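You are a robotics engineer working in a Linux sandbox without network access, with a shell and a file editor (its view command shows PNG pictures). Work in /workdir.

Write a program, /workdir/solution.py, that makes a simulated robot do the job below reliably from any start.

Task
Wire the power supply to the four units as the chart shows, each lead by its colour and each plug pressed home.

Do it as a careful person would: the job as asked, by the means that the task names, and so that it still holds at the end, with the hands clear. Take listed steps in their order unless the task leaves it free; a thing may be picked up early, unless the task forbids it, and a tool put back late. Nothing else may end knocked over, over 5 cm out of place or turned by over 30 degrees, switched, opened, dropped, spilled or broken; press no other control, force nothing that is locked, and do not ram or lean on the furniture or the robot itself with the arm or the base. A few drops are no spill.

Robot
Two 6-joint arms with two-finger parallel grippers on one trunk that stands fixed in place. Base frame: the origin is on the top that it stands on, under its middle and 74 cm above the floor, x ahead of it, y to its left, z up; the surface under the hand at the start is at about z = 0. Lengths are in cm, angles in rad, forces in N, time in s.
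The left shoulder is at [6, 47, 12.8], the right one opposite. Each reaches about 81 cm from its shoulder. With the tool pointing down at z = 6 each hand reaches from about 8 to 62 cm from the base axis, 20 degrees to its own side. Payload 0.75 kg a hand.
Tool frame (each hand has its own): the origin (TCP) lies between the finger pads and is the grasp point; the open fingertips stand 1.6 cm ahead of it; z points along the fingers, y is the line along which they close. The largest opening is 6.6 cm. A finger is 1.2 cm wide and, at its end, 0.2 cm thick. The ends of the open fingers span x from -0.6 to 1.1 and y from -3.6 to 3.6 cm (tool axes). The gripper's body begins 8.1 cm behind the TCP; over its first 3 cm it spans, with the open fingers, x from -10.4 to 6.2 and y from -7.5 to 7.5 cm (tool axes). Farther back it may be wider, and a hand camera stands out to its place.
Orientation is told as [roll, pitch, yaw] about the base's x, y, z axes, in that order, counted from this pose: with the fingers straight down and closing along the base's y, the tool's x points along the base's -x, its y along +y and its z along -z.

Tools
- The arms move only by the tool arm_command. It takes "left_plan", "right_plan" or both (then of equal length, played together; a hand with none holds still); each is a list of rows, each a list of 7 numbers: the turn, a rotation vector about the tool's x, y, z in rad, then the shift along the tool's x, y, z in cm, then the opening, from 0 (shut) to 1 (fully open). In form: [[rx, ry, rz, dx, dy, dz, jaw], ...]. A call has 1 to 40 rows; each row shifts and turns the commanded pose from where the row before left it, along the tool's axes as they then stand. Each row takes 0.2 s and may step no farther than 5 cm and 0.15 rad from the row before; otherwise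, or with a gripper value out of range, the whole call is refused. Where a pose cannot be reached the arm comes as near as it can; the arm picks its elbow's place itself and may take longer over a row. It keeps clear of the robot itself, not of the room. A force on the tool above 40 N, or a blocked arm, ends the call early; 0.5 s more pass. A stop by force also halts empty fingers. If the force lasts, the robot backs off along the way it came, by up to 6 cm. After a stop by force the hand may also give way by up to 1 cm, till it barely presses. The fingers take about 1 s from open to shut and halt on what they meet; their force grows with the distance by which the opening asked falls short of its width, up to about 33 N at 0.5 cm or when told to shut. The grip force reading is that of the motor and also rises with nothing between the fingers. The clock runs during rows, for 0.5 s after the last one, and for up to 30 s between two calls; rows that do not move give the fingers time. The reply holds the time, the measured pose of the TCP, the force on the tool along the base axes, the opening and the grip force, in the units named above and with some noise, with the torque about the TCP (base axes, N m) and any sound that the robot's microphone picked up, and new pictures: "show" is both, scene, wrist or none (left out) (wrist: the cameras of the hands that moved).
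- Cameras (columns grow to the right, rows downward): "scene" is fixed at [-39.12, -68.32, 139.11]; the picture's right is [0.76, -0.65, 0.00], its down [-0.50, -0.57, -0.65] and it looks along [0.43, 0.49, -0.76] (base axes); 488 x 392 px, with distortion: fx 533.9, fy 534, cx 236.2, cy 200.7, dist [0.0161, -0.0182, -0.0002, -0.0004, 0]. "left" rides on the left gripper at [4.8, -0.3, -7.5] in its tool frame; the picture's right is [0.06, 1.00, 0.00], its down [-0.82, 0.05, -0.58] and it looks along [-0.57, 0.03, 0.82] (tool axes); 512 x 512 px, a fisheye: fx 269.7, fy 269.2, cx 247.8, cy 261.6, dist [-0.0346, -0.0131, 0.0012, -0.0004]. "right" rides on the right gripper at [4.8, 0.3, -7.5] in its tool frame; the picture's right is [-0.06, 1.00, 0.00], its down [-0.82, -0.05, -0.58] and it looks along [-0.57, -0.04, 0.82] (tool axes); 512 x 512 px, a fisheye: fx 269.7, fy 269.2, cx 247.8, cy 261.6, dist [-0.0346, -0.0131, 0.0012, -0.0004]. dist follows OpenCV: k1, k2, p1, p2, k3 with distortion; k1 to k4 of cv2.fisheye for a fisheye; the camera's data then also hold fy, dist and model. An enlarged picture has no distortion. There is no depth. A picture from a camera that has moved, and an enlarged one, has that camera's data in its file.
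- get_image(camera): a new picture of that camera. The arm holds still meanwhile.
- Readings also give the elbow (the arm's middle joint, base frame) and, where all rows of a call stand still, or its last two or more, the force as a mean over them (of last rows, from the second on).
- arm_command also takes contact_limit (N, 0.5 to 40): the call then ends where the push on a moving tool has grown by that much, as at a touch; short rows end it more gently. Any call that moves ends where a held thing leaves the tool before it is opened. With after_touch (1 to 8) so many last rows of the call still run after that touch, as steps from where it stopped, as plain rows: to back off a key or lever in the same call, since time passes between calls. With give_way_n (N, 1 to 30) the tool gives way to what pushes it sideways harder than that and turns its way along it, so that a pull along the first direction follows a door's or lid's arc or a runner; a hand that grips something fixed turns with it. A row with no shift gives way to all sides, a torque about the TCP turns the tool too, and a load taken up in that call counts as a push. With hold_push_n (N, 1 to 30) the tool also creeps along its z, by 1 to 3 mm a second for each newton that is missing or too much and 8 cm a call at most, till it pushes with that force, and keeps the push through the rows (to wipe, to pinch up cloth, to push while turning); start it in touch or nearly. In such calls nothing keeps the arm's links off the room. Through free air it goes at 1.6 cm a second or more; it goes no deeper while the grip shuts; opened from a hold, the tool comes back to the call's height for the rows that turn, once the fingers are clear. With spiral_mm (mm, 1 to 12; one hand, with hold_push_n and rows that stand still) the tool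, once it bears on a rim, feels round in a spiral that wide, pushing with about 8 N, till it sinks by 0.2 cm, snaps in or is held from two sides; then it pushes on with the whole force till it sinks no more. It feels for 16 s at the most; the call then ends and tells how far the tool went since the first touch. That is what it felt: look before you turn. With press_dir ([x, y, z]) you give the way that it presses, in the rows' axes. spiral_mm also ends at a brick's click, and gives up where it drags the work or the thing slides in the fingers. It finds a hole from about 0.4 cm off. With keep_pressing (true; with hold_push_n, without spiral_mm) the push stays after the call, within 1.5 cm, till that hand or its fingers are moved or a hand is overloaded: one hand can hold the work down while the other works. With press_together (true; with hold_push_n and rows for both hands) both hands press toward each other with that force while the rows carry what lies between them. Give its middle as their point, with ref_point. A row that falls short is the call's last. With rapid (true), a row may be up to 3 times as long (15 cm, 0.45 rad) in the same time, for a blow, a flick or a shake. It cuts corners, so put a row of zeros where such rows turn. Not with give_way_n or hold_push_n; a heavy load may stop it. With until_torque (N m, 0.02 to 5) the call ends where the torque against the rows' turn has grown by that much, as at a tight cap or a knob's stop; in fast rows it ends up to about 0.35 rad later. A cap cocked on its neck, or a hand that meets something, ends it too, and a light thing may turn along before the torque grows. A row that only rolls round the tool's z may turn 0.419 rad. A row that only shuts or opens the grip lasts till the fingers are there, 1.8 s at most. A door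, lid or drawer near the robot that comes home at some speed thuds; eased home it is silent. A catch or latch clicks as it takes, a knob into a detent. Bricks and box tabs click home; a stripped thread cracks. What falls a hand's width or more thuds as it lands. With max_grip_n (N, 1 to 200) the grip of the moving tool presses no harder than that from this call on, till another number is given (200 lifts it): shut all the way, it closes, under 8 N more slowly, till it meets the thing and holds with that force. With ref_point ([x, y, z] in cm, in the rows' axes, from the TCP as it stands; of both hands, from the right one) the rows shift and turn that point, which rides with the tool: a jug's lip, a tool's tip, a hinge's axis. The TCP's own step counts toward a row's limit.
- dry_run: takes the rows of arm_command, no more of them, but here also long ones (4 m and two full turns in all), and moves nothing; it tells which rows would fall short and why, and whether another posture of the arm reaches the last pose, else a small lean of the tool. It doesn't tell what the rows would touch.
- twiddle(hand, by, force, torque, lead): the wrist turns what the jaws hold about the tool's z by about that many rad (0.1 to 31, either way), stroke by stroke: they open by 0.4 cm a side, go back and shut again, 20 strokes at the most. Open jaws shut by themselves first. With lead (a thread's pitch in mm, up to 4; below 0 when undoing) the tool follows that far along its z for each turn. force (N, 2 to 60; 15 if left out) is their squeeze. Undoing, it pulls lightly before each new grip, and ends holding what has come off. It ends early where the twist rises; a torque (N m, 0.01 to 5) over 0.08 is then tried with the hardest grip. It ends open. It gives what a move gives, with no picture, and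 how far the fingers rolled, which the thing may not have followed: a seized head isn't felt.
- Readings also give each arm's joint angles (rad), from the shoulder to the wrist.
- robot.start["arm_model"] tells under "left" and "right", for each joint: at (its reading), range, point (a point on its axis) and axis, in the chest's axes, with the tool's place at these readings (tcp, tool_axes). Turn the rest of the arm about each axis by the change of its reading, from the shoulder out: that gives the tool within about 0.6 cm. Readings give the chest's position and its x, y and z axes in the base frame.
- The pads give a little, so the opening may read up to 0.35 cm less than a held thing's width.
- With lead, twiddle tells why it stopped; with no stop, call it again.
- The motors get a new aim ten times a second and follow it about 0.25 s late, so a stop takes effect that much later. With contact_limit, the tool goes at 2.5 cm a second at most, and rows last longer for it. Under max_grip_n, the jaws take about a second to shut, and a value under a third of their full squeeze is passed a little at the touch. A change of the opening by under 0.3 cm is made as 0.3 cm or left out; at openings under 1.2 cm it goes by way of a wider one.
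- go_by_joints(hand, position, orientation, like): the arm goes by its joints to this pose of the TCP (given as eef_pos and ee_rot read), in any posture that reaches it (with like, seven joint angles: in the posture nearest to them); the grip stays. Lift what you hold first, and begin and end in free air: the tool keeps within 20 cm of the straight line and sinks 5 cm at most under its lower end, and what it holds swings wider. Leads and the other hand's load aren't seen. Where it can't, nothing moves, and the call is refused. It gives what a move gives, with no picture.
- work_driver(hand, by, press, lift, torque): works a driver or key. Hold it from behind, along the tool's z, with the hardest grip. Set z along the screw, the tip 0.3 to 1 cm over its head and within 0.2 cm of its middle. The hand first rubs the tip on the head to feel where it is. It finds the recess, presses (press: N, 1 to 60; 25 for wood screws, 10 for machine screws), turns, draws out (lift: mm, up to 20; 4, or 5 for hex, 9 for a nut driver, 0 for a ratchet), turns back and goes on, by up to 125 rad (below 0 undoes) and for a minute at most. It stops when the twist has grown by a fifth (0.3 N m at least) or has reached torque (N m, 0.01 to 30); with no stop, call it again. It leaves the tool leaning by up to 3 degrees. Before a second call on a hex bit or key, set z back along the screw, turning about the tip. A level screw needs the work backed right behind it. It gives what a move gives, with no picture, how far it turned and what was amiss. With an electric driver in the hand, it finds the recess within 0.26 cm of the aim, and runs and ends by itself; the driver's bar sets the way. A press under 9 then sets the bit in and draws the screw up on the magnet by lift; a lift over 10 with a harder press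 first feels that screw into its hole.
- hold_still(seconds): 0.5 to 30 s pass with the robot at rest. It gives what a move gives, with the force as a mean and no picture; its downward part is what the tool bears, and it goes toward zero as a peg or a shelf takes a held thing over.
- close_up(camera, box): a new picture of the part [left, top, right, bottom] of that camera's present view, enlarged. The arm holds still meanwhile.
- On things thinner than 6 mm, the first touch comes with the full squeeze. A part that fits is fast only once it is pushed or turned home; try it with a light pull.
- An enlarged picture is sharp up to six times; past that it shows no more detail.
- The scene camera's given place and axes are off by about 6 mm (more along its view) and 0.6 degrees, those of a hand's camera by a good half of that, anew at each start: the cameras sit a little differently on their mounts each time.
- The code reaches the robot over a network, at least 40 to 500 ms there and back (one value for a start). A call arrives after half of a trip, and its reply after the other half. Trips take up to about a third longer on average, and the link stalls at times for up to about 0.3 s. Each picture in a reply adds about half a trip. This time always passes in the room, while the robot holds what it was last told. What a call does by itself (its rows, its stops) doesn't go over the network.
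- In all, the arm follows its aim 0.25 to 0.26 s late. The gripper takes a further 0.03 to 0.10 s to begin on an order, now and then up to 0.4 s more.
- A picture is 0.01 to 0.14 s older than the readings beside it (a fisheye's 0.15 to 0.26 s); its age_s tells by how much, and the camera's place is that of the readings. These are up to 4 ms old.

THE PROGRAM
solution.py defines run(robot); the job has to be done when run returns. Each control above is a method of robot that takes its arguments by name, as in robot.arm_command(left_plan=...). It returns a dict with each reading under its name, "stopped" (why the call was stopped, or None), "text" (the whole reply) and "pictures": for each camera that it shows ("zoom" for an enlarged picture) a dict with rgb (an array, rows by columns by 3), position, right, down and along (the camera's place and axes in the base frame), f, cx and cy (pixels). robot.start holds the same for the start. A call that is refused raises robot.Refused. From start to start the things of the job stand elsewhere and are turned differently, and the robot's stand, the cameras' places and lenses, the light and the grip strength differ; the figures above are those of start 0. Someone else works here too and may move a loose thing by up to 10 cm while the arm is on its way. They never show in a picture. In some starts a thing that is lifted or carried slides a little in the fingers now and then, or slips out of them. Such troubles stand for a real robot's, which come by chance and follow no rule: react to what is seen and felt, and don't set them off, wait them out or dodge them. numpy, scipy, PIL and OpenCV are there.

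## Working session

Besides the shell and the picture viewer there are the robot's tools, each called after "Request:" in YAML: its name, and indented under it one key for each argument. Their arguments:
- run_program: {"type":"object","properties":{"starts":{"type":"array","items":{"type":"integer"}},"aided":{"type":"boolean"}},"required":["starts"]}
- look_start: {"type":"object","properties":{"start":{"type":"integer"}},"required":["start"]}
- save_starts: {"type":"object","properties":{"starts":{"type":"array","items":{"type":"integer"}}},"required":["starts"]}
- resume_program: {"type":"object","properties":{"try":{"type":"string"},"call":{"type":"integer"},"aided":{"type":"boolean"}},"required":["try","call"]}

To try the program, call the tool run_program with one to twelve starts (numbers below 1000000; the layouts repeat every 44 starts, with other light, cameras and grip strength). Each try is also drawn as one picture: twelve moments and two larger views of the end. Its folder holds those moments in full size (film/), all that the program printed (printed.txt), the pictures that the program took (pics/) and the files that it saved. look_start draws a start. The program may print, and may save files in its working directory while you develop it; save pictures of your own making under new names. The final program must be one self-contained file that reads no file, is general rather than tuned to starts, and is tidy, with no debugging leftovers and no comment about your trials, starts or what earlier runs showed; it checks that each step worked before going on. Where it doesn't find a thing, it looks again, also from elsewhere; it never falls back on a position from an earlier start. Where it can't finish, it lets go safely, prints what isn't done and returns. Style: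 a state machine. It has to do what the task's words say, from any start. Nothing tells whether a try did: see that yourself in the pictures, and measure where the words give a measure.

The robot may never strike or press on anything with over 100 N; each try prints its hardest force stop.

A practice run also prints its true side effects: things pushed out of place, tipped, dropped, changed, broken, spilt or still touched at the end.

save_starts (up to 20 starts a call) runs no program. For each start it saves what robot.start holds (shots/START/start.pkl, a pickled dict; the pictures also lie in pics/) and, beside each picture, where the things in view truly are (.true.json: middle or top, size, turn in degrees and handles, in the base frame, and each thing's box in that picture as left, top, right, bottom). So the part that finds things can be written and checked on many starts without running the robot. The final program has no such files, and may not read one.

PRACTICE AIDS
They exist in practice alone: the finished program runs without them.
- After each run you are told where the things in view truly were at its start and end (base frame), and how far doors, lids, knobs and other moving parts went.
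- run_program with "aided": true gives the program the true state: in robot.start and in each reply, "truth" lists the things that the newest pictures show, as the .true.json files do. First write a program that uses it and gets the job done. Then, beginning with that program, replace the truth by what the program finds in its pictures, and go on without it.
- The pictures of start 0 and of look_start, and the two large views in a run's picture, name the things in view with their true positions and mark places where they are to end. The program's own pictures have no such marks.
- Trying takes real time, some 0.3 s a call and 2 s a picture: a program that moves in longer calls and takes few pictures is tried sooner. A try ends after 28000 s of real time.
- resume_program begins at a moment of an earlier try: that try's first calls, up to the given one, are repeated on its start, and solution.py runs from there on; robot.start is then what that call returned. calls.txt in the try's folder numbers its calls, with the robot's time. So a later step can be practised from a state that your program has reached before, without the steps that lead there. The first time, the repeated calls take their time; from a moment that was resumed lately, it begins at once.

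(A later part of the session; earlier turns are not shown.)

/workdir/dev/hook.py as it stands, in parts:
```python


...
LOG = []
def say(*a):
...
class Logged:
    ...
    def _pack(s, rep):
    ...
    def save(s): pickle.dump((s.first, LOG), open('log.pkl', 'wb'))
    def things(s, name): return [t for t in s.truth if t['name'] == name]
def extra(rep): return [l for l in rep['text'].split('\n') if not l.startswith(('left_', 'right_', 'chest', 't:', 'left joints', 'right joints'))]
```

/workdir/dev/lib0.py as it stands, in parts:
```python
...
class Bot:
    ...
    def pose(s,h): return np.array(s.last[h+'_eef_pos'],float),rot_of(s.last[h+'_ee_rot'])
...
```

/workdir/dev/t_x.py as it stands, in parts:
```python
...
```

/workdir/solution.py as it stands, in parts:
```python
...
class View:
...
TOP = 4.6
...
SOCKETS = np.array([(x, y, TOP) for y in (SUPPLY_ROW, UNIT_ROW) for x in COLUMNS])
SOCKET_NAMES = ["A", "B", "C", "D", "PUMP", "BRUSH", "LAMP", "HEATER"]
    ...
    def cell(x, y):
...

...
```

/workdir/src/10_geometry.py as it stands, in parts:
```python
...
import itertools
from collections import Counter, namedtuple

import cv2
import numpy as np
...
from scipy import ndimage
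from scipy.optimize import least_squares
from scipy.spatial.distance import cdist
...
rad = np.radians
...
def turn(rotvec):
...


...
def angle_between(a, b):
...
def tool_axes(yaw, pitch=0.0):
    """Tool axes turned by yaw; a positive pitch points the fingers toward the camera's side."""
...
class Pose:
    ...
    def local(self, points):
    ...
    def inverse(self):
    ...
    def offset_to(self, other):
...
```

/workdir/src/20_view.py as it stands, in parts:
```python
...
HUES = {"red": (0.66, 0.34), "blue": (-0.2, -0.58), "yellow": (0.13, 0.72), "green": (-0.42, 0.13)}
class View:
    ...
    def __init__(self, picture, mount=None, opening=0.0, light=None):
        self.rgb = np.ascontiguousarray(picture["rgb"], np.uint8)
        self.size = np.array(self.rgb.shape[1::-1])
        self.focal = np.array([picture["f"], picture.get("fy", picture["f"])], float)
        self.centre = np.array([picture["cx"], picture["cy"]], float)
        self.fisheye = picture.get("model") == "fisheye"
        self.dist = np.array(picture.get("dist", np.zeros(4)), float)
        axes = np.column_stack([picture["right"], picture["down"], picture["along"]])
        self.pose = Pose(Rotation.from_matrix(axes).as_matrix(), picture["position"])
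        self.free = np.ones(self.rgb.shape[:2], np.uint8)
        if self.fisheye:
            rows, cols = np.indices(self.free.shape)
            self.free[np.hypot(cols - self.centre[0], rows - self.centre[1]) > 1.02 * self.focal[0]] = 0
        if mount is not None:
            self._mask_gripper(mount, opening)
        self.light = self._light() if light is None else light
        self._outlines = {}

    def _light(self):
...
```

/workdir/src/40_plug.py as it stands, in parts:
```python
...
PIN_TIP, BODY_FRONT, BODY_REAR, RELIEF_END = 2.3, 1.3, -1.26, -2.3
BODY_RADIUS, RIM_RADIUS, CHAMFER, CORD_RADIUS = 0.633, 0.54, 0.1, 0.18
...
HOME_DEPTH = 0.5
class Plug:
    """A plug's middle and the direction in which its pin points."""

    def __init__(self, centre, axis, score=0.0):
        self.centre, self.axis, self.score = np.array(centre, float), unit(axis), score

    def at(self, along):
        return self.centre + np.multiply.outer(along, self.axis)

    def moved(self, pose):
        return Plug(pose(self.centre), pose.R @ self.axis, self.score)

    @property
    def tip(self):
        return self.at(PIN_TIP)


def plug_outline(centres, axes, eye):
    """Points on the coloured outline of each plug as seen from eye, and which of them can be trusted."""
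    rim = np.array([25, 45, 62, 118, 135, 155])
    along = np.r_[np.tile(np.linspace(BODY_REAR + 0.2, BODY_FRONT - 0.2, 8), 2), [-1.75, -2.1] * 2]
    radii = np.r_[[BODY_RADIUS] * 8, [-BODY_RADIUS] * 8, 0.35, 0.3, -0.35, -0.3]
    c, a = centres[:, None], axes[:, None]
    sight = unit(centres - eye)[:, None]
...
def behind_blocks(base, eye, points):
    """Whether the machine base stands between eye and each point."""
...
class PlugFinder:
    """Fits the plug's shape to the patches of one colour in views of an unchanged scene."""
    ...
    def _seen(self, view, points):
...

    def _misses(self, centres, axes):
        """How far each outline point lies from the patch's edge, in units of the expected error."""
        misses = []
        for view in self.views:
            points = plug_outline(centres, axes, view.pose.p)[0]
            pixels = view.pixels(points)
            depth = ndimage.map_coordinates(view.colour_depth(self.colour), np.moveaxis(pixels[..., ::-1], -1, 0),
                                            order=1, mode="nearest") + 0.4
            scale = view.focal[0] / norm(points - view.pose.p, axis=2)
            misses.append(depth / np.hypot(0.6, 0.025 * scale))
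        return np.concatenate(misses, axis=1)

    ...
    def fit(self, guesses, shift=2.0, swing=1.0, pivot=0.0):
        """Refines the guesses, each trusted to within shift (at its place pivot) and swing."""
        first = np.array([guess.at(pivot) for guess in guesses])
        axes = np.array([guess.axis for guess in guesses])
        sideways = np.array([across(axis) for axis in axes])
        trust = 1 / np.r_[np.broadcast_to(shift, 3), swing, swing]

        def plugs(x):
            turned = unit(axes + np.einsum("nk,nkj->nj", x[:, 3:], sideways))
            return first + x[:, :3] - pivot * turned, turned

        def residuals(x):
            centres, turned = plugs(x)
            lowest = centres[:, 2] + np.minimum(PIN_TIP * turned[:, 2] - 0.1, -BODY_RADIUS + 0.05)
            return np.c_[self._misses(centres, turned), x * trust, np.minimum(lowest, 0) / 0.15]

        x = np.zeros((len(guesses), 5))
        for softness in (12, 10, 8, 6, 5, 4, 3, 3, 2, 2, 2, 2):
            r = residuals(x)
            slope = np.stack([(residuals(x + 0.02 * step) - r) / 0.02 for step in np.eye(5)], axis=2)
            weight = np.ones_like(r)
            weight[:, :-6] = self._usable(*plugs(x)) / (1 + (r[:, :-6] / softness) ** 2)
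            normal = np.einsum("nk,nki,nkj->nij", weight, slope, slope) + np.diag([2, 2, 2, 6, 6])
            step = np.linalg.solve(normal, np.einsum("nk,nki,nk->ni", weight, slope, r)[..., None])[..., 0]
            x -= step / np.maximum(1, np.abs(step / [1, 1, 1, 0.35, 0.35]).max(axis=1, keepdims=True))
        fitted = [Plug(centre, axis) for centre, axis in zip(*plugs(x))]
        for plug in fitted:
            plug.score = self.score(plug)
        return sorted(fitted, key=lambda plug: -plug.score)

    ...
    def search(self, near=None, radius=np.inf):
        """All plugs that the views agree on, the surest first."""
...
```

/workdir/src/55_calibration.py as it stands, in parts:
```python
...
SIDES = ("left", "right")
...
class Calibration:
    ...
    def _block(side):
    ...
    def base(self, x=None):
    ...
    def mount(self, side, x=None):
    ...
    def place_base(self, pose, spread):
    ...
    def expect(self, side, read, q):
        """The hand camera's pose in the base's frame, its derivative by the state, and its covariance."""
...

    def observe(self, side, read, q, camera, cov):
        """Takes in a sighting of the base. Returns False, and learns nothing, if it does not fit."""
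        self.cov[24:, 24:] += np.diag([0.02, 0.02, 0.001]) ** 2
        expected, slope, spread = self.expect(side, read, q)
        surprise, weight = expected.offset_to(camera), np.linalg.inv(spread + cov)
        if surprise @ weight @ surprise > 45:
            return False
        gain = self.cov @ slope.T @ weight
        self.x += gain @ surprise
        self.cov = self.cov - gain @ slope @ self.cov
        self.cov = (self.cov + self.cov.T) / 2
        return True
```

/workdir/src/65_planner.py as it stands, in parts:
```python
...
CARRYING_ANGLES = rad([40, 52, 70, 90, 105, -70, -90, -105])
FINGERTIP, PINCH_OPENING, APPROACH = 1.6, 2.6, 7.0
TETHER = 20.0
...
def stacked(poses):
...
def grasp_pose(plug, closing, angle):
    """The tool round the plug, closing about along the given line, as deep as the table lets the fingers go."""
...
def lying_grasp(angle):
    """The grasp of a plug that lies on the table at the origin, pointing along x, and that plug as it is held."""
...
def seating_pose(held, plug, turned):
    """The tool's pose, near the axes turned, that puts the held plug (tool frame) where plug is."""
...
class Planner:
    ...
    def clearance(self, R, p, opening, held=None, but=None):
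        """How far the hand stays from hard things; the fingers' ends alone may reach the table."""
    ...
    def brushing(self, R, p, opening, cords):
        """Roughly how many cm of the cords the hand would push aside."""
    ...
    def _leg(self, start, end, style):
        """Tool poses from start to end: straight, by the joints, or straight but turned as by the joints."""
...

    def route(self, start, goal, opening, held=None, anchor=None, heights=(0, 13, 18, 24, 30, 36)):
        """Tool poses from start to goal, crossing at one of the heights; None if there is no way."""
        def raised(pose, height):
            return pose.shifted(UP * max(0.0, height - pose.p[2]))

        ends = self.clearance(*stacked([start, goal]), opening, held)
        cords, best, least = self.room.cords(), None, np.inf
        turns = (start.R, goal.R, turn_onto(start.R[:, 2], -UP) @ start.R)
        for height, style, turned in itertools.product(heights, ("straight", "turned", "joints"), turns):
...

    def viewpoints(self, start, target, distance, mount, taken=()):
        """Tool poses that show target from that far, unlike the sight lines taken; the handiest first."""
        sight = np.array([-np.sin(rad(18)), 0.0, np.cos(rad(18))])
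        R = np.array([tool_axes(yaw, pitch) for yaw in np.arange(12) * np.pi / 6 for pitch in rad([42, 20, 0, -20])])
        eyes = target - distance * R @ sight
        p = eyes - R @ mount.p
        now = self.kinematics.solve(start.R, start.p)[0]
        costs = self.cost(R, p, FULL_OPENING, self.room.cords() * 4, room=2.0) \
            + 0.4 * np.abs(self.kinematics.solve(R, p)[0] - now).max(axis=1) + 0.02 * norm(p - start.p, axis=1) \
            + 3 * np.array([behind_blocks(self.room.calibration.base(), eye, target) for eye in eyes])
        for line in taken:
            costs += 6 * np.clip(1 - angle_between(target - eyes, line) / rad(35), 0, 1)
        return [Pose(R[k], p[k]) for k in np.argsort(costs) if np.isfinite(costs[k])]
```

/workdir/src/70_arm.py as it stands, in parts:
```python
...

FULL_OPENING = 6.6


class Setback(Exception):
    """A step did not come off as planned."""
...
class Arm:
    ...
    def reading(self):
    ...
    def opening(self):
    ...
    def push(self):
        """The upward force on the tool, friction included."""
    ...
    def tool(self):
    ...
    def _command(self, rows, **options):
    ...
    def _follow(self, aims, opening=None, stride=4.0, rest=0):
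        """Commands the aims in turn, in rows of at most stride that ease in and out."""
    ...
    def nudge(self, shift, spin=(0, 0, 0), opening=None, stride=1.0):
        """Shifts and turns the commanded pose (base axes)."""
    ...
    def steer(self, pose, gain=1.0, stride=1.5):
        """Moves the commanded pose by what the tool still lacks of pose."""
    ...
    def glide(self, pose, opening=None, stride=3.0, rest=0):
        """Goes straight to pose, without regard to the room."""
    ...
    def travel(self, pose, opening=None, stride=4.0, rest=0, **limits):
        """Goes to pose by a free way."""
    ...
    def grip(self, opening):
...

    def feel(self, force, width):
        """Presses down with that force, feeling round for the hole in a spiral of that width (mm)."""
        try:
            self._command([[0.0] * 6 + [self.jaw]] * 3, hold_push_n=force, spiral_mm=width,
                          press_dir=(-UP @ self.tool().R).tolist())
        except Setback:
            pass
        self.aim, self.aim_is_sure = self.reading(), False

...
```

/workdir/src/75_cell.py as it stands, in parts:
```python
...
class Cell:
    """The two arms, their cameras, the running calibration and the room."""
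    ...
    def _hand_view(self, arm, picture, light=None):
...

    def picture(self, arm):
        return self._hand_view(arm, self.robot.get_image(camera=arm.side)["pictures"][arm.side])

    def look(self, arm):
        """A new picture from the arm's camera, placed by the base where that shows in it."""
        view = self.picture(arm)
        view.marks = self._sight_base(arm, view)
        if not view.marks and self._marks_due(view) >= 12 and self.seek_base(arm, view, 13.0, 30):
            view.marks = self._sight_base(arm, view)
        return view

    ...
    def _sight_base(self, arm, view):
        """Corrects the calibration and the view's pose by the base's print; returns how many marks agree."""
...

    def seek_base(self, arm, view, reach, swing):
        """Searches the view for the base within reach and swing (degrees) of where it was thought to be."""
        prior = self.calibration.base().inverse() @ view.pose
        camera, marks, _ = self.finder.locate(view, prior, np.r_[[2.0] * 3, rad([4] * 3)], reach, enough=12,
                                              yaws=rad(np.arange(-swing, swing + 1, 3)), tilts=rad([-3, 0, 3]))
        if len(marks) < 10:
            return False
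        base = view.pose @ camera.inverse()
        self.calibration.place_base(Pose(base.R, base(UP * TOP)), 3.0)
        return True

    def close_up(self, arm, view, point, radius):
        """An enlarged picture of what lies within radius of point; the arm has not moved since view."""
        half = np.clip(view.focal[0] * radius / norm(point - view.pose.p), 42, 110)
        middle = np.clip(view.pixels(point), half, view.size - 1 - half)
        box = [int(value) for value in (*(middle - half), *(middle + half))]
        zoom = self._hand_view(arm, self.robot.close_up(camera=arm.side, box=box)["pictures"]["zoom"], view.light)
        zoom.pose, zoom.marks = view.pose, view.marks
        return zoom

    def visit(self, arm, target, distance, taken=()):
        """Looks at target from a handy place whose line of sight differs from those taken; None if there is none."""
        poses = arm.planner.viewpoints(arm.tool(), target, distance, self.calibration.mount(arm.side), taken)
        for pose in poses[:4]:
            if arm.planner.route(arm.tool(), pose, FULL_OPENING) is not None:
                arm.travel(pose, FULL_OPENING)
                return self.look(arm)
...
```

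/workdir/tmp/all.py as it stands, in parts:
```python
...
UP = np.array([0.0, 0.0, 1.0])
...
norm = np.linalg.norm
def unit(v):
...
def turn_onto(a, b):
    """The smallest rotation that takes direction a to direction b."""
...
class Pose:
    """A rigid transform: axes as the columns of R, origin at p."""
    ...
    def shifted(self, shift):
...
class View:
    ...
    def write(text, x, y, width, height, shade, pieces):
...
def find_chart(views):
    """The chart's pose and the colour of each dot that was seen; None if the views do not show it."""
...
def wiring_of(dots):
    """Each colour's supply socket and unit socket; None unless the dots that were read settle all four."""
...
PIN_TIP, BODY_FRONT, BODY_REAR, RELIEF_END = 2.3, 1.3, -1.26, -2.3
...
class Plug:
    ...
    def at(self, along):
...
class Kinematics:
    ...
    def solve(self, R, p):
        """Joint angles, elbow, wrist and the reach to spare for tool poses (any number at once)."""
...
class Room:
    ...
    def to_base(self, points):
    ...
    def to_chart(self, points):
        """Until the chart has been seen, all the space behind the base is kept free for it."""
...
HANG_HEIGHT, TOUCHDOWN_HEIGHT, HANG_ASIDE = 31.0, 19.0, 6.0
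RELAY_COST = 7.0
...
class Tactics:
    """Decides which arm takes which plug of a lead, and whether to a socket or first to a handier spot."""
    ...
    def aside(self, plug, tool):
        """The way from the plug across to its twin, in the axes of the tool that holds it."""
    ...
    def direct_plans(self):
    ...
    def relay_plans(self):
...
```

```bash
cd /workdir && python - <<'E'
p='/workdir/src/65_planner.py'; s=open(p).read()
old=s[s.index('    def route('):s.index('    def viewpoints(')]
new='''    def _raised(self, R, p, height):
        """The pose lifted to that height, and drawn in toward the shoulder where the arm is too short for that."""
        if height <= p[2]:
            return Pose(R, p)
        p = np.array([p[0], p[1], height])
        lacking = max(0.0, 2.5 - self.kinematics.solve(R, p)[3])
        return Pose(R, p + 1.5 * lacking * unit((self.kinematics.shoulder - p) * [1, 1, 0]))

    def _ways(self, start, goal, heights):
        """Ways that rise to one of the heights, cross and come down; the hand may turn while it rises."""
        clear = start.shifted(4 * UP)
        for height, style in itertools.product(heights, ("straight", "turned", "joints")):
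            first, last = self._raised(start.R, start.p, height), self._raised(goal.R, goal.p, height)
            ending = self._leg(last, goal, "straight")
            yield self._leg(start, first, "straight") + self._leg(first, last, style) + ending
            if height > clear.p[2] + 4:
                for R in (goal.R, turn_onto(start.R[:, 2], -UP) @ start.R):
                    first = self._raised(R, start.p, height)
                    yield self._leg(start, clear, "straight") + self._leg(clear, first, style) \\
                        + self._leg(first, last, style) + ending

    def route(self, start, goal, opening, held=None, anchor=None, heights=(0, 13, 18, 24, 30, 36)):
        """The best free way from start to goal, with the held plug's cord tied at anchor; None if there is none."""
        ends = self.clearance(*stacked([start, goal]), opening, held)
        cords, best, least = self.room.cords(), None, np.inf
        for poses in self._ways(start, goal, heights):
            R, p = stacked([start] + poses)
            q, _, _, spare = self.kinematics.solve(R, p)
            if (spare[1:].min() < 0.8 or q[1:, 4].min() < 0.12 or np.abs(np.diff(q, axis=0)).max() > 0.45
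                    or np.any(q[1:] < self.kinematics.low + 0.05) or np.any(q[1:] > self.kinematics.high - 0.05)):
                continue
            needed = np.minimum(2.0, np.minimum(ends[0] + 0.15 * norm(p - start.p, axis=1),
                                                ends[1] + 0.15 * norm(p - goal.p, axis=1)) - 0.4)
            gaps = self.clearance(R, p, opening, held)
            if np.any(gaps < needed):
                continue
            cost = 0.1 * len(poses) + 0.1 * np.clip(4 - gaps, 0, 4).sum() \\
                + 0.25 * self.brushing(R, p, opening, cords).sum()
            if anchor is not None:
                stretch = norm(p + R @ held.at(RELIEF_END) - anchor, axis=1)
                if stretch.max() > max(TETHER + 3, stretch[0] + 0.5):
                    continue
                cost += np.clip(stretch - TETHER + 1, 0, None).sum()
            if cost < least:
                best, least = poses, cost
        return best

'''
s=s.replace(old,new); open(p,'w').write(s)
E
cat >> dev/t_x.py <<'E'
    up=p.grasp.pose.shifted(4*UP); goal=d.hang.shifted(31*UP)
    for poses in P._ways(up,goal,(31,)):
        R,pp=stacked([up]+poses); q,_,_,sp=K.solve(R,pp)
        print('     ',len(poses),round(sp.min(),1),q.min(0),q.max(0),round(np.abs(np.diff(q,axis=0)).max(),2),P.clearance(R,pp,1.2,held).min().round(1))
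E
python dev/t_x.py | grep -v "wrist"
```

```text
7 left
      32 8.3 [ 0.4  -0.51  1.26  0.47  1.27 -1.28] [1.03 0.21 2.59 0.86 2.14 1.03] 0.12 1.6
      37 8.3 [ 0.05 -0.67  1.26  0.47  1.27 -1.94] [1.03 0.21 2.59 0.91 2.12 0.63] 0.16 1.6
      33 8.3 [ 0.4  -0.66  1.26 -0.01  1.14 -1.28] [1.18 0.21 2.59 0.86 1.93 1.45] 0.16 1.6
      32 8.3 [ 0.4  -0.51  1.26  0.47  1.27 -1.28] [1.03 0.21 2.59 0.86 2.14 1.03] 0.12 1.6
      37 8.3 [ 0.05 -0.6   1.26  0.47  1.27 -1.94] [1.03 0.21 2.59 0.86 2.12 0.63] 0.17 1.6
      33 8.3 [ 0.4  -0.63  1.26  0.    1.27 -1.28] [1.03 0.21 2.59 0.86 1.93 1.45] 0.13 1.6
      32 8.3 [ 0.4  -0.51  1.26  0.47  1.27 -1.28] [1.03 0.21 2.59 0.86 2.14 1.03] 0.12 1.6
      37 8.3 [ 0.05 -0.6   1.26  0.47  1.27 -1.94] [1.03 0.21 2.59 0.86 2.12 0.63] 0.12 1.6
      33 8.3 [ 0.4  -0.63  1.26  0.    1.27 -1.28] [1.03 0.21 2.59 0.86 1.93 1.45] 0.12 1.6
8 left
      26 3.8 [-0.49 -0.64  0.91  0.17  1.43 -1.65] [1.28 0.78 2.04 1.01 2.06 1.36] 0.3 2.2
      35 4.4 [-0.49 -0.75  0.96 -0.56  0.55 -1.65] [1.6  0.78 2.21 1.01 1.69 1.16] 0.22 -1.2
      26 3.5 [-0.49 -0.74  0.88 -0.16  1.21 -1.65] [1.47 0.78 2.09 1.01 1.96 1.37] 0.36 2.7
      35 3.8 [-0.49 -0.45  0.91  0.51  1.56 -1.65] [1.28 0.78 2.02 1.01 2.06 1.36] 0.13 2.2
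      36 4.4 [-0.49 -0.55  0.96 -0.57  0.62 -1.65] [1.6  0.78 2.02 1.01 1.69 1.16] 0.22 -1.2
      35 3.5 [-0.49 -0.45  0.88  0.    1.56 -1.65] [1.47 0.78 2.02 1.01 1.96 1.37] 0.14 2.7
      35 3.8 [-0.49 -0.45  0.91  0.51  1.56 -1.65] [1.28 0.78 2.02 1.01 2.06 1.36] 0.13 2.2
      36 4.4 [-0.49 -0.45  0.96 -0.56  0.62 -1.65] [1.6  0.78 2.02 1.01 1.69 1.16] 0.13 -1.1
      35 3.5 [-0.49 -0.45  0.88  0.    1.56 -1.65] [1.47 0.78 2.02 1.01 1.96 1.37] 0.13 2.7
9 left
      24 3.9 [ 1.14 -0.77  0.92 -0.91  1.32  1.4 ] [1.73 0.83 2.15 0.69 1.77 1.78] 0.13 4.6
      28 2.0 [ 1.19 -0.77  0.71 -0.91  1.32  1.38] [1.73 0.83 2.15 0.69 1.72 1.62] 0.21 -2.6
      22 4.0 [ 1.19 -0.77  0.93 -0.91  1.32  1.41] [1.73 0.83 2.15 0.69 1.93 1.88] 0.16 4.6
      24 3.9 [ 1.14 -0.77  0.92 -0.91  1.32  1.4 ] [1.73 0.83 2.15 0.69 1.8  1.78] 0.13 4.6
      28 1.0 [ 1.19 -0.77  0.55 -0.91  1.32  1.34] [1.73 0.83 2.15 0.69 1.8  1.56] 0.21 -2.6
      23 4.0 [ 1.19 -0.77  0.93 -0.91  1.32  1.41] [1.73 0.83 2.15 0.69 1.93 1.88] 0.15 4.6
      24 3.9 [ 1.14 -0.77  0.92 -0.91  1.32  1.41] [1.73 0.83 2.15 0.69 1.76 1.78] 0.12 4.6
      28 3.5 [ 1.19 -0.77  0.88 -0.92  1.32  1.38] [1.73 0.83 2.15 0.69 1.68 1.55] 0.12 -2.6
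      23 4.0 [ 1.19 -0.77  0.93 -0.91  1.32  1.41] [1.73 0.83 2.15 0.69 1.93 1.88] 0.12 4.6
```

```bash
cd /workdir && python - <<'E'
p='/workdir/src/65_planner.py'; s=open(p).read()
s=s.replace('''            needed = np.minimum(2.0, np.minimum(ends[0] + 0.15 * norm(p - start.p, axis=1),
                                                ends[1] + 0.15 * norm(p - goal.p, axis=1)) - 0.4)''','''            needed = np.minimum(1.2, np.minimum(ends[0] + 0.1 * norm(p - start.p, axis=1),
                                                ends[1] + 0.1 * norm(p - goal.p, axis=1)) - 0.4)''')
s=s.replace("0.1 * np.clip(4 - gaps, 0, 4).sum()","0.06 * np.sum(np.clip(4 - gaps, 0, 4) ** 2)")
old=s[s.index('    def viewpoints('):]
new='''    def viewpoints(self, start, target, distance, mount, taken=(), pitches=(42, 20, 0, -20)):
        """Costs and tool poses that show target from that far, unlike the sight lines taken; the handiest first."""
        sight = np.array([-np.sin(rad(18)), 0.0, np.cos(rad(18))])
        R = np.array([tool_axes(yaw, pitch) for yaw in np.arange(12) * np.pi / 6 for pitch in rad(pitches)])
        eyes = target - distance * R @ sight
        p = eyes - R @ mount.p
        now = self.kinematics.solve(start.R, start.p)[0]
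        costs = self.cost(R, p, FULL_OPENING, self.room.cords() * 4, room=2.0) \\
            + 0.4 * np.abs(self.kinematics.solve(R, p)[0] - now).max(axis=1) + 0.02 * norm(p - start.p, axis=1) \\
            + 3 * np.array([behind_blocks(self.room.calibration.base(), eye, target) for eye in eyes])
        for line in taken:
            costs += 6 * np.clip(1 - angle_between(target - eyes, line) / rad(35), 0, 1)
        return [(costs[k], Pose(R[k], p[k])) for k in np.argsort(costs) if np.isfinite(costs[k])]
'''
s=s.replace(old,new)
s=s.replace("FINGERTIP, PINCH_OPENING, APPROACH = 1.6, 2.6, 7.0","FINGERTIP, PINCH_OPENING, FULL_OPENING, APPROACH = 1.6, 2.6, 6.6, 7.0")
open(p,'w').write(s)

p='/workdir/src/40_plug.py'; s=open(p).read()
s=s.replace('''        """Refines the guesses, each trusted to within shift (at its place pivot) and swing."""''','''        """Refines the guesses, trusted to within swing and, at pivot, shift (a length, or three as columns)."""''')
s=s.replace('''        trust = 1 / np.r_[np.broadcast_to(shift, 3), swing, swing]
''','''        trust = np.linalg.inv(block_diag(np.dot(shift, np.eye(3)), swing, swing)).T
''')
s=s.replace("x * trust, np.minimum","x @ trust, np.minimum")
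open(p,'w').write(s)
p='/workdir/src/10_geometry.py'; s=open(p).read()
s=s.replace("from scipy.optimize","from scipy.linalg import block_diag\nfrom scipy.optimize").replace("from collections import Counter, namedtuple\n","from collections import Counter, namedtuple\nfrom enum import Enum, auto\n")
open(p,'w').write(s)

p='/workdir/src/55_calibration.py'; s=open(p).read()
s=s.replace('''    def observe(''','''    def doubt(self, side, pose=None):
        """How unsure the camera's place on the hand is, or would be after a sighting from that tool pose."""
        cov = self.cov
        if pose is not None:
            _, slope, spread = self.expect(side, pose, self.kinematics[side].solve(pose.R, pose.p)[0])
            cov = cov - cov @ slope.T @ np.linalg.solve(spread, slope @ cov)
        return np.sqrt(np.diag(cov)[self._block(side)[6:9]].sum())

    def observe(''')
open(p,'w').write(s)

p='/workdir/src/70_arm.py'; s=open(p).read()
s=s.replace("FULL_OPENING = 6.6\n\n\n","")
s=s.replace('''    def feel(self, force, width):''','''    def holds_plug(self):
        return self.jaw == 0 and 0.95 < self.opening() < 1.35

    def reckoning(self, view):
        """Takes places as the view shows them to where the arm's own readings put them."""
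        return self.tool() @ self.cell.calibration.mount(self.side) @ view.pose.inverse()

    def relax(self):
        """Takes the commanded pose back to where the tool is, so that it no longer presses."""
        if not self.aim_is_sure:
            try:
                self._command([[0.0] * 3 + (-0.15 * UP @ self.tool().R).tolist() + [self.jaw]] * 4, contact_limit=0.5)
            except Setback:
                return
        self._follow([self.reading()], stride=0.5)

    def feel(self, force, width):''')
open(p,'w').write(s)

p='/workdir/src/75_cell.py'; s=open(p).read()
s=s.replace('''    def picture(self, arm):
''','''    def first_picture(self, arm):
        return self._hand_view(arm, self.robot.start["pictures"][arm.side])

    def picture(self, arm):
''')
s=s.replace('''self.seek_base(arm, view, 13.0, 30)''','''self._seek_base(view, 13.0, 30)''')
s=s.replace('''    def seek_base(self, arm, view, reach, swing):''','''    def find_base(self, arm, view):
        """Searches the whole bench ahead of the robot for the base, whose units face the robot."""
        self.calibration.place_base(Pose(turn(UP * rad(-90)), [32.0, 5.0, 0.0]), 25.0)
        return self._seek_base(view, 25.0, 24) and self._sight_base(arm, view) > 0

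    def _seek_base(self, view, reach, swing):''')
old=s[s.index('    def visit('):]
new='''    def viewpoints(self, arm, target, distance, **options):
        return arm.planner.viewpoints(arm.tool(), target, distance, self.calibration.mount(arm.side), **options)

    def visit(self, arm, viewpoints):
        """Looks from the cheapest of the viewpoints that the arm has a free way to; None if there is none."""
        for _, pose in sorted(viewpoints, key=lambda pair: pair[0])[:4]:
            if arm.planner.route(arm.tool(), pose, FULL_OPENING) is not None:
                arm.travel(pose, FULL_OPENING)
                return self.look(arm)
        return None

    def look_round(self, arm, target, distance, count=2):
        """Views of target along different lines of sight."""
        views = []
        for _ in range(count):
            view = self.visit(arm, self.viewpoints(arm, target, distance, taken=[target - v.pose.p for v in views]))
            if view is not None:
                views.append(view)
        return views
'''
s=s.replace(old,new)
s=s.replace('''        zoom.pose, zoom.marks = view.pose, view.marks
''','''        zoom.pose, zoom.marks = view.pose, view.marks
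''')
open(p,'w').write(s)
p='/workdir/src/20_view.py'; s=open(p).read()
s=s.replace("        self._outlines = {}\n","        self.marks = 0\n        self._outlines = {}\n")
open(p,'w').write(s)
E
cat > src/80_job.py <<'E'


# ---------------------------------------------------------------- the job

class State(Enum):
    FIND_BASE = auto()
    CALIBRATE = auto()
    READ_CHART = auto()
    SURVEY = auto()
    CHOOSE_LEAD = auto()
    FIND_PLUGS = auto()
    PLAN = auto()
    PICK = auto()
    RELAY = auto()
    CARRY = auto()
    INSERT = auto()
    RELEASE = auto()
    VERIFY = auto()
    RECOVER = auto()
    FINISH = auto()


HIGH_HOVER, LOW_HOVER = 7.5, 1.5
HOME_AT_LEAST, PRESS_FORCE = 0.36, 16.0
ROUNDS_PER_LEAD = 12


def backed(pose, distance):
    return pose.shifted(-distance * pose.R[:, 2])


def outward(side):
    return np.array([1.0, 1.0 if side == "left" else -1.0, 1.0])


class Job:
    """The state machine. Each state's method checks its own work and returns the next state."""

    def __init__(self, robot):
        self.cell = Cell(robot)
        self.room, self.calibration = self.cell.room, self.cell.calibration
        self.arm = self.wiring = self.colour = self.plan = self.tactics = self.seat = None
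        self.base_found, self.calibrated, self.surveyed = False, set(), False
        self.hints = {colour: [] for colour in HUES}
        self.rounds = Counter()

    def run(self):
        state = State.FIND_BASE
        while state is not None:
            try:
                state = getattr(self, state.name.lower())()
            except (Setback, self.cell.robot.Refused) as setback:
                print(f"{state.name}: {setback}")
                self.rounds["setbacks"] += 1
                state = None if state is State.FINISH else State.RECOVER if self.rounds["setbacks"] < 40 \
                    else State.FINISH

    # ------------------------------------------------------------ helpers

    def _park(self, arm):
        pose = Pose(tool_axes(0.0), outward(arm.side) * [30.0, 44.0, 30.0])
        if norm(arm.tool().p - pose.p) > 3:
            arm.travel(pose, FULL_OPENING)

    def _use(self, side):
        """Hands the work to that arm, with the other one out of its way."""
        if self.arm is not self.cell.arms[side]:
            self._park(self.cell.arms[SIDES[1 - SIDES.index(side)]])
            self.arm = self.cell.arms[side]
        return self.arm

    def _nearest_arm(self, point):
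        def distance(arm):
            return norm((point - arm.kinematics.shoulder)[:2]) - (10 if arm is self.arm else 0)

        return self._use(min(self.cell.arms.values(), key=distance).side)

    def _finder(self, views, colour=None):
        return PlugFinder(views, colour or self.colour, self.calibration.base())

    def _open_sockets(self, colour):
        return [number for number in self.wiring[colour] if number not in self.room.seated]

    def _note_plugs(self, views):
        """Brings the loose plugs up to date with the views; returns those that they show, by colour."""
        shown = {}
        for colour in HUES:
            seated = [self.room.home(number) for number, own in self.room.seated.items() if own == colour]
            found = [plug for plug in (self._finder(views, colour).search() if len(seated) < 2 else [])
                     if plug.score > 0.7 and self.room.to_chart(plug.centre) > 0.4
                     and (plug.centre[2] < 3.2 or self.room.to_base(plug.centre) < 10)
                     and all(norm(plug.centre - other.centre) > 1.5 for other in seated)]
            kept = [plug for plug in self.room.loose[colour]
                    if all(norm(plug.centre - other.centre) > 2.5 for other in found)
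                    and not self._finder(views, colour).would_show(plug)]
            self.room.loose[colour] = (found + kept)[:2 - len(seated)]
            shown[colour] = found[:2 - len(seated)]
        return shown

    # ------------------------------------------------------------ getting to know the place

    def find_base(self):
        arms = self.cell.arms.values()
        self.base_found = self.rounds["setbacks"] == 0 and any(
            self.cell.find_base(arm, self.cell.first_picture(arm)) for arm in arms)
        for place, arm in itertools.product(([24.0, 24.0, 30.0], [32.0, 12.0, 28.0]), arms):
            if not self.base_found:
                start = arm.tool()
                arm.nudge(UP * max(0.0, place[2] - start.p[2]), stride=3.0)
                arm.glide(Pose(tool_axes(0.0), outward(arm.side) * place), FULL_OPENING)
                self.base_found = self.cell.find_base(arm, self.cell.picture(arm))
        return State.CALIBRATE if self.base_found else State.FINISH

    def calibrate(self):
        """Sights the base from the most telling poses till each camera's place on its hand is known."""
        for side in ("right", "left"):
            arm, sightings = self._use(side), 0
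            for _ in range(7):
                if side in self.calibrated:
                    break
                targets = self.calibration.base()([[x, 0.0, TOP] for x in (0.0, -7.0 * outward(side)[1])])
                viewpoints = [pair for target in targets
                              for pair in self.cell.viewpoints(arm, target, 21.0, pitches=(35, 0, -35))]
                view = self.cell.visit(arm, [(0.3 * cost + 3 * np.log(self.calibration.doubt(side, pose)), pose)
                                             for cost, pose in viewpoints])
                sightings += view is not None and view.marks > 0
                if sightings >= 3 and self.calibration.doubt(side) < 0.13 or sightings >= 5:
                    self.calibrated.add(side)
            if sightings >= 3:
                self.calibrated.add(side)
            if side not in self.calibrated:
                raise Setback(f"the {side} camera does not make out the base")
        return State.READ_CHART

    def read_chart(self):
        arm, views = self._use("left"), []
        for x, distance in ((0, 34), (10, 30), (-10, 30), (18, 28), (-16, 28), (5, 40)):
            target = self.calibration.base()([x, 21.0, 11.0])
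            facing = self.calibration.base().R[:, 1]
            viewpoints = self.cell.viewpoints(arm, target, distance, pitches=(-20, -35))
            view = self.cell.visit(arm, [(cost + 6 * angle_between(pose.R[:2, 2], facing[:2]), pose)
                                         for cost, pose in viewpoints])
            views += [] if view is None else [view]
            chart = find_chart(views)
            if chart is not None and wiring_of(chart[1]) is not None:
                self.room.chart, self.wiring = chart[0], wiring_of(chart[1])
                return State.SURVEY
        raise Setback("the chart cannot be read")

    def survey(self):
        for x in (24.0, -26.0):
            target = self.calibration.base()([x, -8.0, 0.0])
            self._note_plugs(self.cell.look_round(self._nearest_arm(target), target, 32.0))
        self.surveyed = True
        return State.CHOOSE_LEAD

    # ------------------------------------------------------------ one plug after another

    def choose_lead(self):
        """The leads of the inner supply sockets go first, as their cords would be hardest to get past later."""
        waiting = [colour for colour in HUES if self._open_sockets(colour) and self.rounds[colour] < ROUNDS_PER_LEAD]
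        if not waiting:
            return State.VERIFY

        def rank(colour):
            x = SOCKETS[self.wiring[colour][0], 0]
            return self.rounds[colour] // 6, len(self._open_sockets(colour)), abs(x), -x

        self.colour = min(waiting, key=rank)
        self.rounds[self.colour] += 1
        return State.FIND_PLUGS

    def find_plugs(self):
        known, wanted = self.room.loose[self.colour], len(self._open_sockets(self.colour))
        places = ([np.mean([plug.centre for plug in known], axis=0)] if known else []) + self.hints[self.colour]
        sweep = self.calibration.base()([(x, y, 0.0) for x in (0, -20, 20, -36, 34) for y in (-14, 4)])
        if places:
            sweep = sweep[np.argsort(norm(sweep - places[0], axis=1))]
        for target in places + list(sweep):
            for _ in range(2):
                shown = self._note_plugs(self.cell.look_round(self._nearest_arm(target), target, 22.0))[self.colour]
                if not shown:
                    break
                middle = np.mean([plug.centre for plug in shown], axis=0)
                if norm(middle - target) < 10:
                    self.room.loose[self.colour] = self.room.loose[self.colour][:wanted]
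                    return State.PLAN
                target = middle
        raise Setback(f"no loose {self.colour} plug is to be seen")

    def plan_(self):
        self.tactics = Tactics(self.room, self.colour, self.wiring[self.colour])
        plans = self.tactics.direct_plans()
        if min((plan.cost for plan in plans), default=np.inf) > 11:
            plans += self.tactics.relay_plans()
        if not plans:
            raise Setback(f"the {self.colour} plug is out of the hands' reach")
        self.plan = min(plans, key=lambda plan: (plan.socket is None and plan.cost > RELAY_COST, plan.cost))
        return State.PICK

    def _sight_loose(self, plug, enlarged):
        """The plug as the hand's camera now shows it."""
        view = self.cell.picture(self.arm)
        if enlarged:
            view = self.cell.close_up(self.arm, view, plug.at(-0.3), 2.6)
        seen = self._finder([view]).fit([plug], shift=1.0, swing=0.3)[0]
        if seen.score < 0.7 or norm(seen.centre - plug.centre) > 2.0 or angle_between(seen.axis, plug.axis) > 0.4:
            raise Setback(f"the {self.colour} plug is not where it was")
        return seen, view

    def pick(self):
        arm, plug, grasp = self._use(self.plan.side), self.plan.plug, self.plan.grasp
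        arm.travel(backed(grasp.pose, APPROACH), PINCH_OPENING)
        for stage, gaps in enumerate(((3.0,), (1.2, 0.3, 0.0), (0.0,), (0.0,), ())):
            plug, view = self._sight_loose(plug, enlarged=stage >= 2)
            goal = grasp_pose(plug.settled(view.pose.p), grasp.pose.R[:, 1], grasp.angle)
            off = goal.local(arm.tool().p)
            if stage >= 2 and np.all(np.abs(off[:2]) < 0.3) and off[2] > -0.35 \
                    and norm(goal.offset_to(arm.tool())[3:]) < 0.1:
                break
            if arm.planner.clearance(goal.R[None], goal.p[None], PINCH_OPENING, but=self.plan.plug.centre)[0] < -0.2:
                raise Setback(f"the {self.colour} plug lies too close to something")
            for gap in gaps:
                arm.steer(backed(goal, gap), 1.0 if gap > 1 else 0.8)
        self.aside = self.tactics.aside(self.plan.plug, arm.tool())
        held = plug.moved(arm.tool().inverse())
        arm.grip(0.0)
        if not arm.holds_plug():
            raise Setback(f"the fingers did not close on the {self.colour} plug alone")
        arm.held = held
        self.room.loose[self.colour].remove(self.plan.plug)
        self.hints[self.colour] = [self.plan.plug.centre]
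        arm.nudge(4 * UP, stride=2.0)
        self._check_hold()
        return State.RELAY if self.plan.socket is None else State.CARRY

    def _check_hold(self):
        if not self.arm.holds_plug():
            self.arm.held = None
            self.hints[self.colour].insert(0, self.arm.tool().p * [1, 1, 0])
            raise Setback(f"the {self.colour} plug has slipped from the fingers")

    def _anchor(self):
        """Where the cord is tied down, if the lead's other plug is seated."""
        ends = [self.room.home(number) for number in self.wiring[self.colour] if number in self.room.seated]
        return ends[0].at(RELIEF_END) if ends else None

    def _let_go(self):
        arm = self.arm
        arm.relax()
        arm.grip(PINCH_OPENING)
        arm.held = None
        arm.nudge(2.0 * UP - 4.0 * arm.tool().R[:, 2], stride=2.0)

    def _lay_down(self, spot, angle):
        arm = self.arm
        turned = turn(UP * np.arctan2(spot.axis[1], spot.axis[0])) @ lying_grasp(angle)[0].R
        pose = seating_pose(arm.held, spot, turned)
        arm.travel(pose.shifted(3.0 * UP), anchor=self._anchor())
        for gap in (1.0, 0.15):
            arm.steer(pose.shifted(gap * UP), 0.9)
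        self._check_hold()
        self._let_go()
        self.room.loose[self.colour].append(spot)

    def relay(self):
        self._lay_down(self.plan.spot, self.plan.grasp.angle)
        return State.CHOOSE_LEAD

    def carry(self):
        """Takes the plug over its socket. A first plug goes high, and its twin is let down on a chosen spot."""
        arm = self.arm
        delivery = self.tactics.delivery(arm.side, arm.held, self.plan.socket, self.aside)
        if not np.isfinite(delivery.cost):
            raise Setback(f"the {self.colour} plug cannot be seated as it is held")
        if delivery.hang is not None:
            self.room.loose[self.colour] = []
            arm.travel(delivery.hang.shifted(HANG_HEIGHT * UP), heights=(HANG_HEIGHT,), rest=4)
            self._check_hold()
            arm.glide(delivery.hang.shifted(TOUCHDOWN_HEIGHT * UP), stride=2.0)
            self.hints[self.colour] = [delivery.landing]
        arm.travel(delivery.seat.shifted(HIGH_HOVER * UP), anchor=self._anchor(), stride=3.0)
        self._check_hold()
        self.seat = delivery.seat
        return State.INSERT

    def _over(self, socket, gap):
        """The tool's pose with the held plug upright and its pin's tip that far above socket."""
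        return seating_pose(self.arm.held, Plug(socket + (PIN_TIP + gap) * UP, -UP), self.seat.R)

    def _sight_held(self, view):
        """Corrects how the plug sits in the fingers, where it is likeliest to have slid along its own length."""
        arm = self.arm
        to_view = arm.reckoning(view).inverse() @ arm.tool()
        guess = arm.held.moved(to_view)
        closing = to_view.R[:, 1]
        trust = np.column_stack([0.4 * guess.axis, 0.4 * closing, 0.05 * np.cross(guess.axis, closing)])
        zoom = self.cell.close_up(arm, view, guess.at(0.9), 2.4)
        seen = self._finder([zoom]).fit([guess], shift=trust, swing=0.05)[0]
        if seen.score < 0.75:
            guesses = [Plug(guess.at(slide), turn(closing * swing) @ guess.axis)
                       for slide in (-0.6, 0.0, 0.8) for swing in (-0.3, 0.0, 0.3)]
            seen = self._finder([zoom]).fit(guesses, shift=0.4, swing=0.3)[0]
        if seen.score > 0.6:
            arm.held = seen.moved(to_view.inverse())
        return norm(seen.tip - guess.tip)

    def _take_aim(self):
        """Hovers over the socket; returns where that is by the arm's own reckoning."""
        arm, number = self.arm, self.plan.socket
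        for gap in (LOW_HOVER + 1.0, LOW_HOVER, LOW_HOVER):
            arm.steer(self._over(self.room.socket(number), gap), stride=2.0)
            self._check_hold()
            view = self.cell.look(arm)
            if self._sight_held(view) < 0.6:
                break
        return arm.reckoning(view)(self.room.socket(number))

    def _press(self, socket):
        """Brings the pin down into the socket, steering as it goes; returns how deep it went."""
        arm = self.arm
        arm.steer(self._over(socket, 1.2), 0.8)
        for gap in (0.6, 0.3, 0.2, 0.2, 0.15):
            miss = arm.plug().tip - socket
            if miss[2] < 0.45 and norm(miss[:2]) < 0.07:
                break
            arm.nudge(0.75 * (gap * UP - miss))
        for _ in range(10):
            miss = arm.plug().tip - socket
            if arm.push() > PRESS_FORCE or miss[2] < -HOME_DEPTH - 0.4:
                break
            arm.nudge([-0.6 * miss[0], -0.6 * miss[1], -0.4], stride=0.3)
        return (socket - arm.plug().tip)[2]

    def insert(self):
        arm = self.arm
        self.cell.look(arm)
        for _ in range(3):
            socket = self._take_aim()
            if self._press(socket) > HOME_AT_LEAST:
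                return State.RELEASE
            arm.relax()
            arm.feel(PRESS_FORCE, 4)
            if (socket - arm.plug().tip)[2] > HOME_AT_LEAST:
                return State.RELEASE
            arm.relax()
            arm.nudge(4 * UP)
        raise Setback(f"the {self.colour} plug does not go into socket {SOCKET_NAMES[self.plan.socket]}")

    def _inspect(self, number, view):
        """The plug that stands in that socket as an enlarged picture shows it, and how deep its pin is."""
        home = self.room.home(number)
        zoom = self.cell.close_up(self.arm, view, home.centre, 3.2)
        guesses = [Plug(home.at(-rise), -UP) for rise in (0.0, 0.4)]
        seen = self._finder([zoom], self.room.seated[number]).fit(guesses, shift=np.diag([0.05, 0.05, 0.5]),
                                                                  swing=0.15, pivot=PIN_TIP)[0]
        return seen, TOP - seen.tip[2]

    def release(self):
        number = self.plan.socket
        self._let_go()
        self.room.seated[number] = self.colour
        seen, depth = self._inspect(number, self.cell.look(self.arm))
        if seen.score < 0.6 or depth < HOME_AT_LEAST:
            del self.room.seated[number]
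            self.hints[self.colour].append(seen.centre)
            print(f"RELEASE: the {self.colour} plug is not home in socket {SOCKET_NAMES[number]}")
        return State.CHOOSE_LEAD

    # ------------------------------------------------------------ ending

    def verify(self):
        return State.FINISH

    def recover(self):
        """Frees the working hand, laying down what it holds, and takes up the work where it stands."""
        arm = self.arm
        if arm is not None and arm.tool().p[2] < 12 or arm.jaw == 0:
            self._let_go()
        if not self.base_found:
            return State.FIND_BASE
        if len(self.calibrated) < 2:
            return State.CALIBRATE
        if self.wiring is None:
            return State.READ_CHART
        return State.CHOOSE_LEAD if self.surveyed else State.SURVEY

    def finish(self):
        if self.base_found:
            for arm in self.cell.arms.values():
                self._park(arm)
        return None


def run(robot):
    Job(robot).run()
E
sed -i 's/    PLAN = auto()/    MAKE_PLAN = auto()/; s/def plan_(self)/def make_plan(self)/; s/State\.PLAN$/State.MAKE_PLAN/' src/80_job.py
python - <<'E'
p='/workdir/src/40_plug.py'; s=open(p).read()
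s=s.replace('''    @property
    def tip(self):
        return self.at(PIN_TIP)
''','''    @property
    def tip(self):
        return self.at(PIN_TIP)

    def settled(self, eye):
        """A plug that seems to float just over the table, moved down onto it along the line of sight from eye."""
        if abs(self.axis[2]) > 0.25 or not BODY_RADIUS < self.centre[2] < 1.3:
            return self
        sight = self.centre - eye
        return Plug(self.centre + sight * (BODY_RADIUS - self.centre[2]) / sight[2], self.axis, self.score)
''')
s=s.replace('''    def _misses(self, centres, axes):''','''    def would_show(self, plug):
        return any(norm(plug.centre - view.pose.p) < 40 and self._seen(view, plug.at(np.array([-2.0, 0.0, 1.5]))).all()
                   for view in self.views)

    def _misses(self, centres, axes):''')
open(p,'w').write(s)
E
cat > dev/trace.py <<'E'


# dev tracing
STOP = dict(seated=99, state=None, calls=10**9)
class Halt(BaseException): pass
def _wrap(cls, name, after=None, before=None):
    f = getattr(cls, name)
    def g(self, *a, **k):
        if before: before(self, *a, **k)
        r = f(self, *a, **k)
        if after: after(self, r, *a, **k)
        return r
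    setattr(cls, name, g)
def P(pl): return f'{pl.centre} ax{pl.axis} s{pl.score:.2f}'
def tr(job, colour=None):
    c = colour or job.colour
    return 'TRUE ' + ' '.join(f"{t['centre']} y{t['yaw']:.0f} t{t['tilt']}" for t in job.cell.robot.things(f'{c} plug')) if job.cell.robot.truth else ''
def snapshot(job, name):
    robot = job.cell.robot; reply = job.cell.reply
    job.cell.robot = None; job.cell.reply = {k: v for k, v in reply.items() if k != 'pictures'}
    keep = dict(calls=len(LOG) + OFFSET[0], state=name, x=job.calibration.x.copy(), cov=job.calibration.cov.copy(), wiring=job.wiring, colour=job.colour,
                chart=None if job.room.chart is None else (job.room.chart.R, job.room.chart.p), seated=dict(job.room.seated),
                loose={c: [(p.centre, p.axis, p.score) for p in v] for c, v in job.room.loose.items()}, hints=copy.deepcopy(job.hints), side=job.arm and job.arm.side,
                aims={s: (a.aim.R, a.aim.p, a.aim_is_sure, a.jaw) for s, a in job.cell.arms.items()})
    job.cell.robot, job.cell.reply = robot, reply
    SNAPS.append(keep)
SNAPS = []; OFFSET = [0]; T0 = _time.time()
def _state(name):
    def before(job):
        say(f"== {name} {job.colour} t={job.cell.reply['t']:.0f} wall={_time.time()-T0:.0f}")
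        if name == 'choose_lead': snapshot(job, name)
        if name == STOP['state'] or name == 'choose_lead' and len(job.room.seated) >= STOP['seated'] or len(LOG) > STOP['calls']: raise Halt
    f = getattr(Job, name)
    def g(job):
        before(job)
        try: return f(job)
        except Exception as e:
            say('!! SETBACK', name, e, extra(job.cell.reply)); raise
    setattr(Job, name, g)
for _s in State: _state(_s.name.lower())
_wrap(Job, 'calibrate', lambda j, r: say('cal', np.degrees(j.calibration.x[:6]), j.calibration.x[6:9], np.degrees(j.calibration.x[12:18]), j.calibration.x[18:21], j.calibration.x[24:], [round(j.calibration.doubt(s), 2) for s in SIDES]))
_wrap(Job, 'read_chart', lambda j, r: say('chart', j.room.chart.p, j.wiring))
_wrap(Cell, 'look', lambda c, v, arm: say('look', arm.side, 'marks', v.marks, 'tool', arm.tool().p, 'resid', (arm.reckoning(v)(c.room.socket(5)) - c.room.socket(5))))
_wrap(Job, '_note_plugs', lambda j, r, views: [say('  note', c, [P(p) for p in j.room.loose[c]], len(r[c]), tr(j, c)) for c in HUES if j.room.loose[c] or c == j.colour])
_wrap(Job, 'make_plan', lambda j, r: say('plan', j.plan.side, round(np.degrees(j.plan.grasp.angle)), f'cost {j.plan.cost:.1f}', j.plan.plug.centre, j.plan.spot.centre if j.plan.socket is None else SOCKET_NAMES[j.plan.socket]))
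_wrap(Job, '_sight_loose', lambda j, r, *a, **k: say('  loose', P(r[0]), 'inhand', j.arm.tool().local(r[0].centre), 'F', j.arm.push(), tr(j)))
_wrap(Job, 'pick', lambda j, r: say('  picked', j.arm.opening(), P(j.arm.held)))
_wrap(Job, '_sight_held', lambda j, r, v: say('  held', P(j.arm.held), f'change {r:.2f}', 'world', P(j.arm.plug()), tr(j)))
_wrap(Job, '_inspect', lambda j, r, n, v: say('  inspect', SOCKET_NAMES[n], P(r[0]), f'depth {r[1]:.2f}', tr(j, j.room.seated[n])))
_wrap(Job, 'carry', lambda j, r: say('  landing', j.hints[j.colour]))
CUR = {}
_wrap(Job, '_press', lambda j, r, s: (say(f'  pressed {r:.2f}'), CUR.clear()), lambda j, s: CUR.update(socket=s))
_wrap(Arm, 'nudge', lambda a, r, sh, *x, **k: CUR and say('    nudge', np.array(sh, float), 'tip', a.plug().tip - CUR['socket'], 'F', np.array(a.cell.reply[a.side + '_contact_force']), a.opening()))
_wrap(Arm, 'feel', lambda a, r, *x: say('    feel', extra(a.cell.reply), a.plug().tip))
_wrap(Arm, 'relax', lambda a, r: say('    relax', extra(a.cell.reply), a.tool().p, np.array(a.cell.reply[a.side + '_contact_force'])))
_wrap(Arm, 'grip', lambda a, r, o: say('    grip', o, a.opening(), a.tool().p))

def restore(robot, folder, calls):
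    first, _ = pickle.load(open(f'/workdir/runs/{folder}/log.pkl', 'rb'))
    snap = [s for s in pickle.load(open(f'/workdir/runs/{folder}/snaps.pkl', 'rb')) if s['calls'] == calls][0]
    first['pictures'] = {c: dict(p, rgb=cv2.imdecode(p['rgb'], 1)) for c, p in first['pictures'].items()}
    robot.first = robot._pack(first); robot.start = first; job = Job(robot); OFFSET[0] = calls
    job.cell.reply = robot.hold_still(seconds=.5)
    job.calibration.x, job.calibration.cov, job.wiring, job.hints = snap['x'], snap['cov'], snap['wiring'], snap['hints']
    job.room.chart = Pose(*snap['chart']); job.room.seated.update(snap['seated'])
    for c, v in snap['loose'].items(): job.room.loose[c] = [Plug(*p) for p in v]
    for s, (R, p, sure, jaw) in snap['aims'].items():
        a = job.cell.arms[s]; a.aim, a.aim_is_sure, a.jaw = Pose(R, p), sure, jaw
    job.arm = job.cell.arms[snap['side']]; job.base_found = job.surveyed = True; job.calibrated = set(SIDES)
    job.find_base = lambda: State.CHOOSE_LEAD
    return job
RESUME = None
def run(robot):
    robot = Logged(robot)
    try: (restore(robot, *RESUME) if RESUME else Job(robot)).run()
    except Halt: pass
    except Exception:
        import traceback; say(traceback.format_exc()); raise
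    finally:
        robot.save(); pickle.dump(SNAPS, open('snaps.pkl', 'wb')); say('snaps', [(s['calls'], len(s['seated'])) for s in SNAPS], f'wall {_time.time()-T0:.0f}')
E
cat > build.sh <<'E'
#!/bin/bash
# build.sh [python lines]  -> traced dev build;  build.sh final -> clean build
cd /workdir
if [ "$1" = final ]; then cat src/*.py > solution.py; else cat src/*.py dev/hook.py dev/trace.py > solution.py; for l in "$@"; do echo "$l" >> solution.py; done; fi
python -m pyflakes solution.py 2>/dev/null | head; python -c "import ast;ast.parse(open('solution.py').read())"
E
chmod +x build.sh; ./build.sh "STOP['seated']=2"; python -c "import solution"
```

```text
(no output)
```

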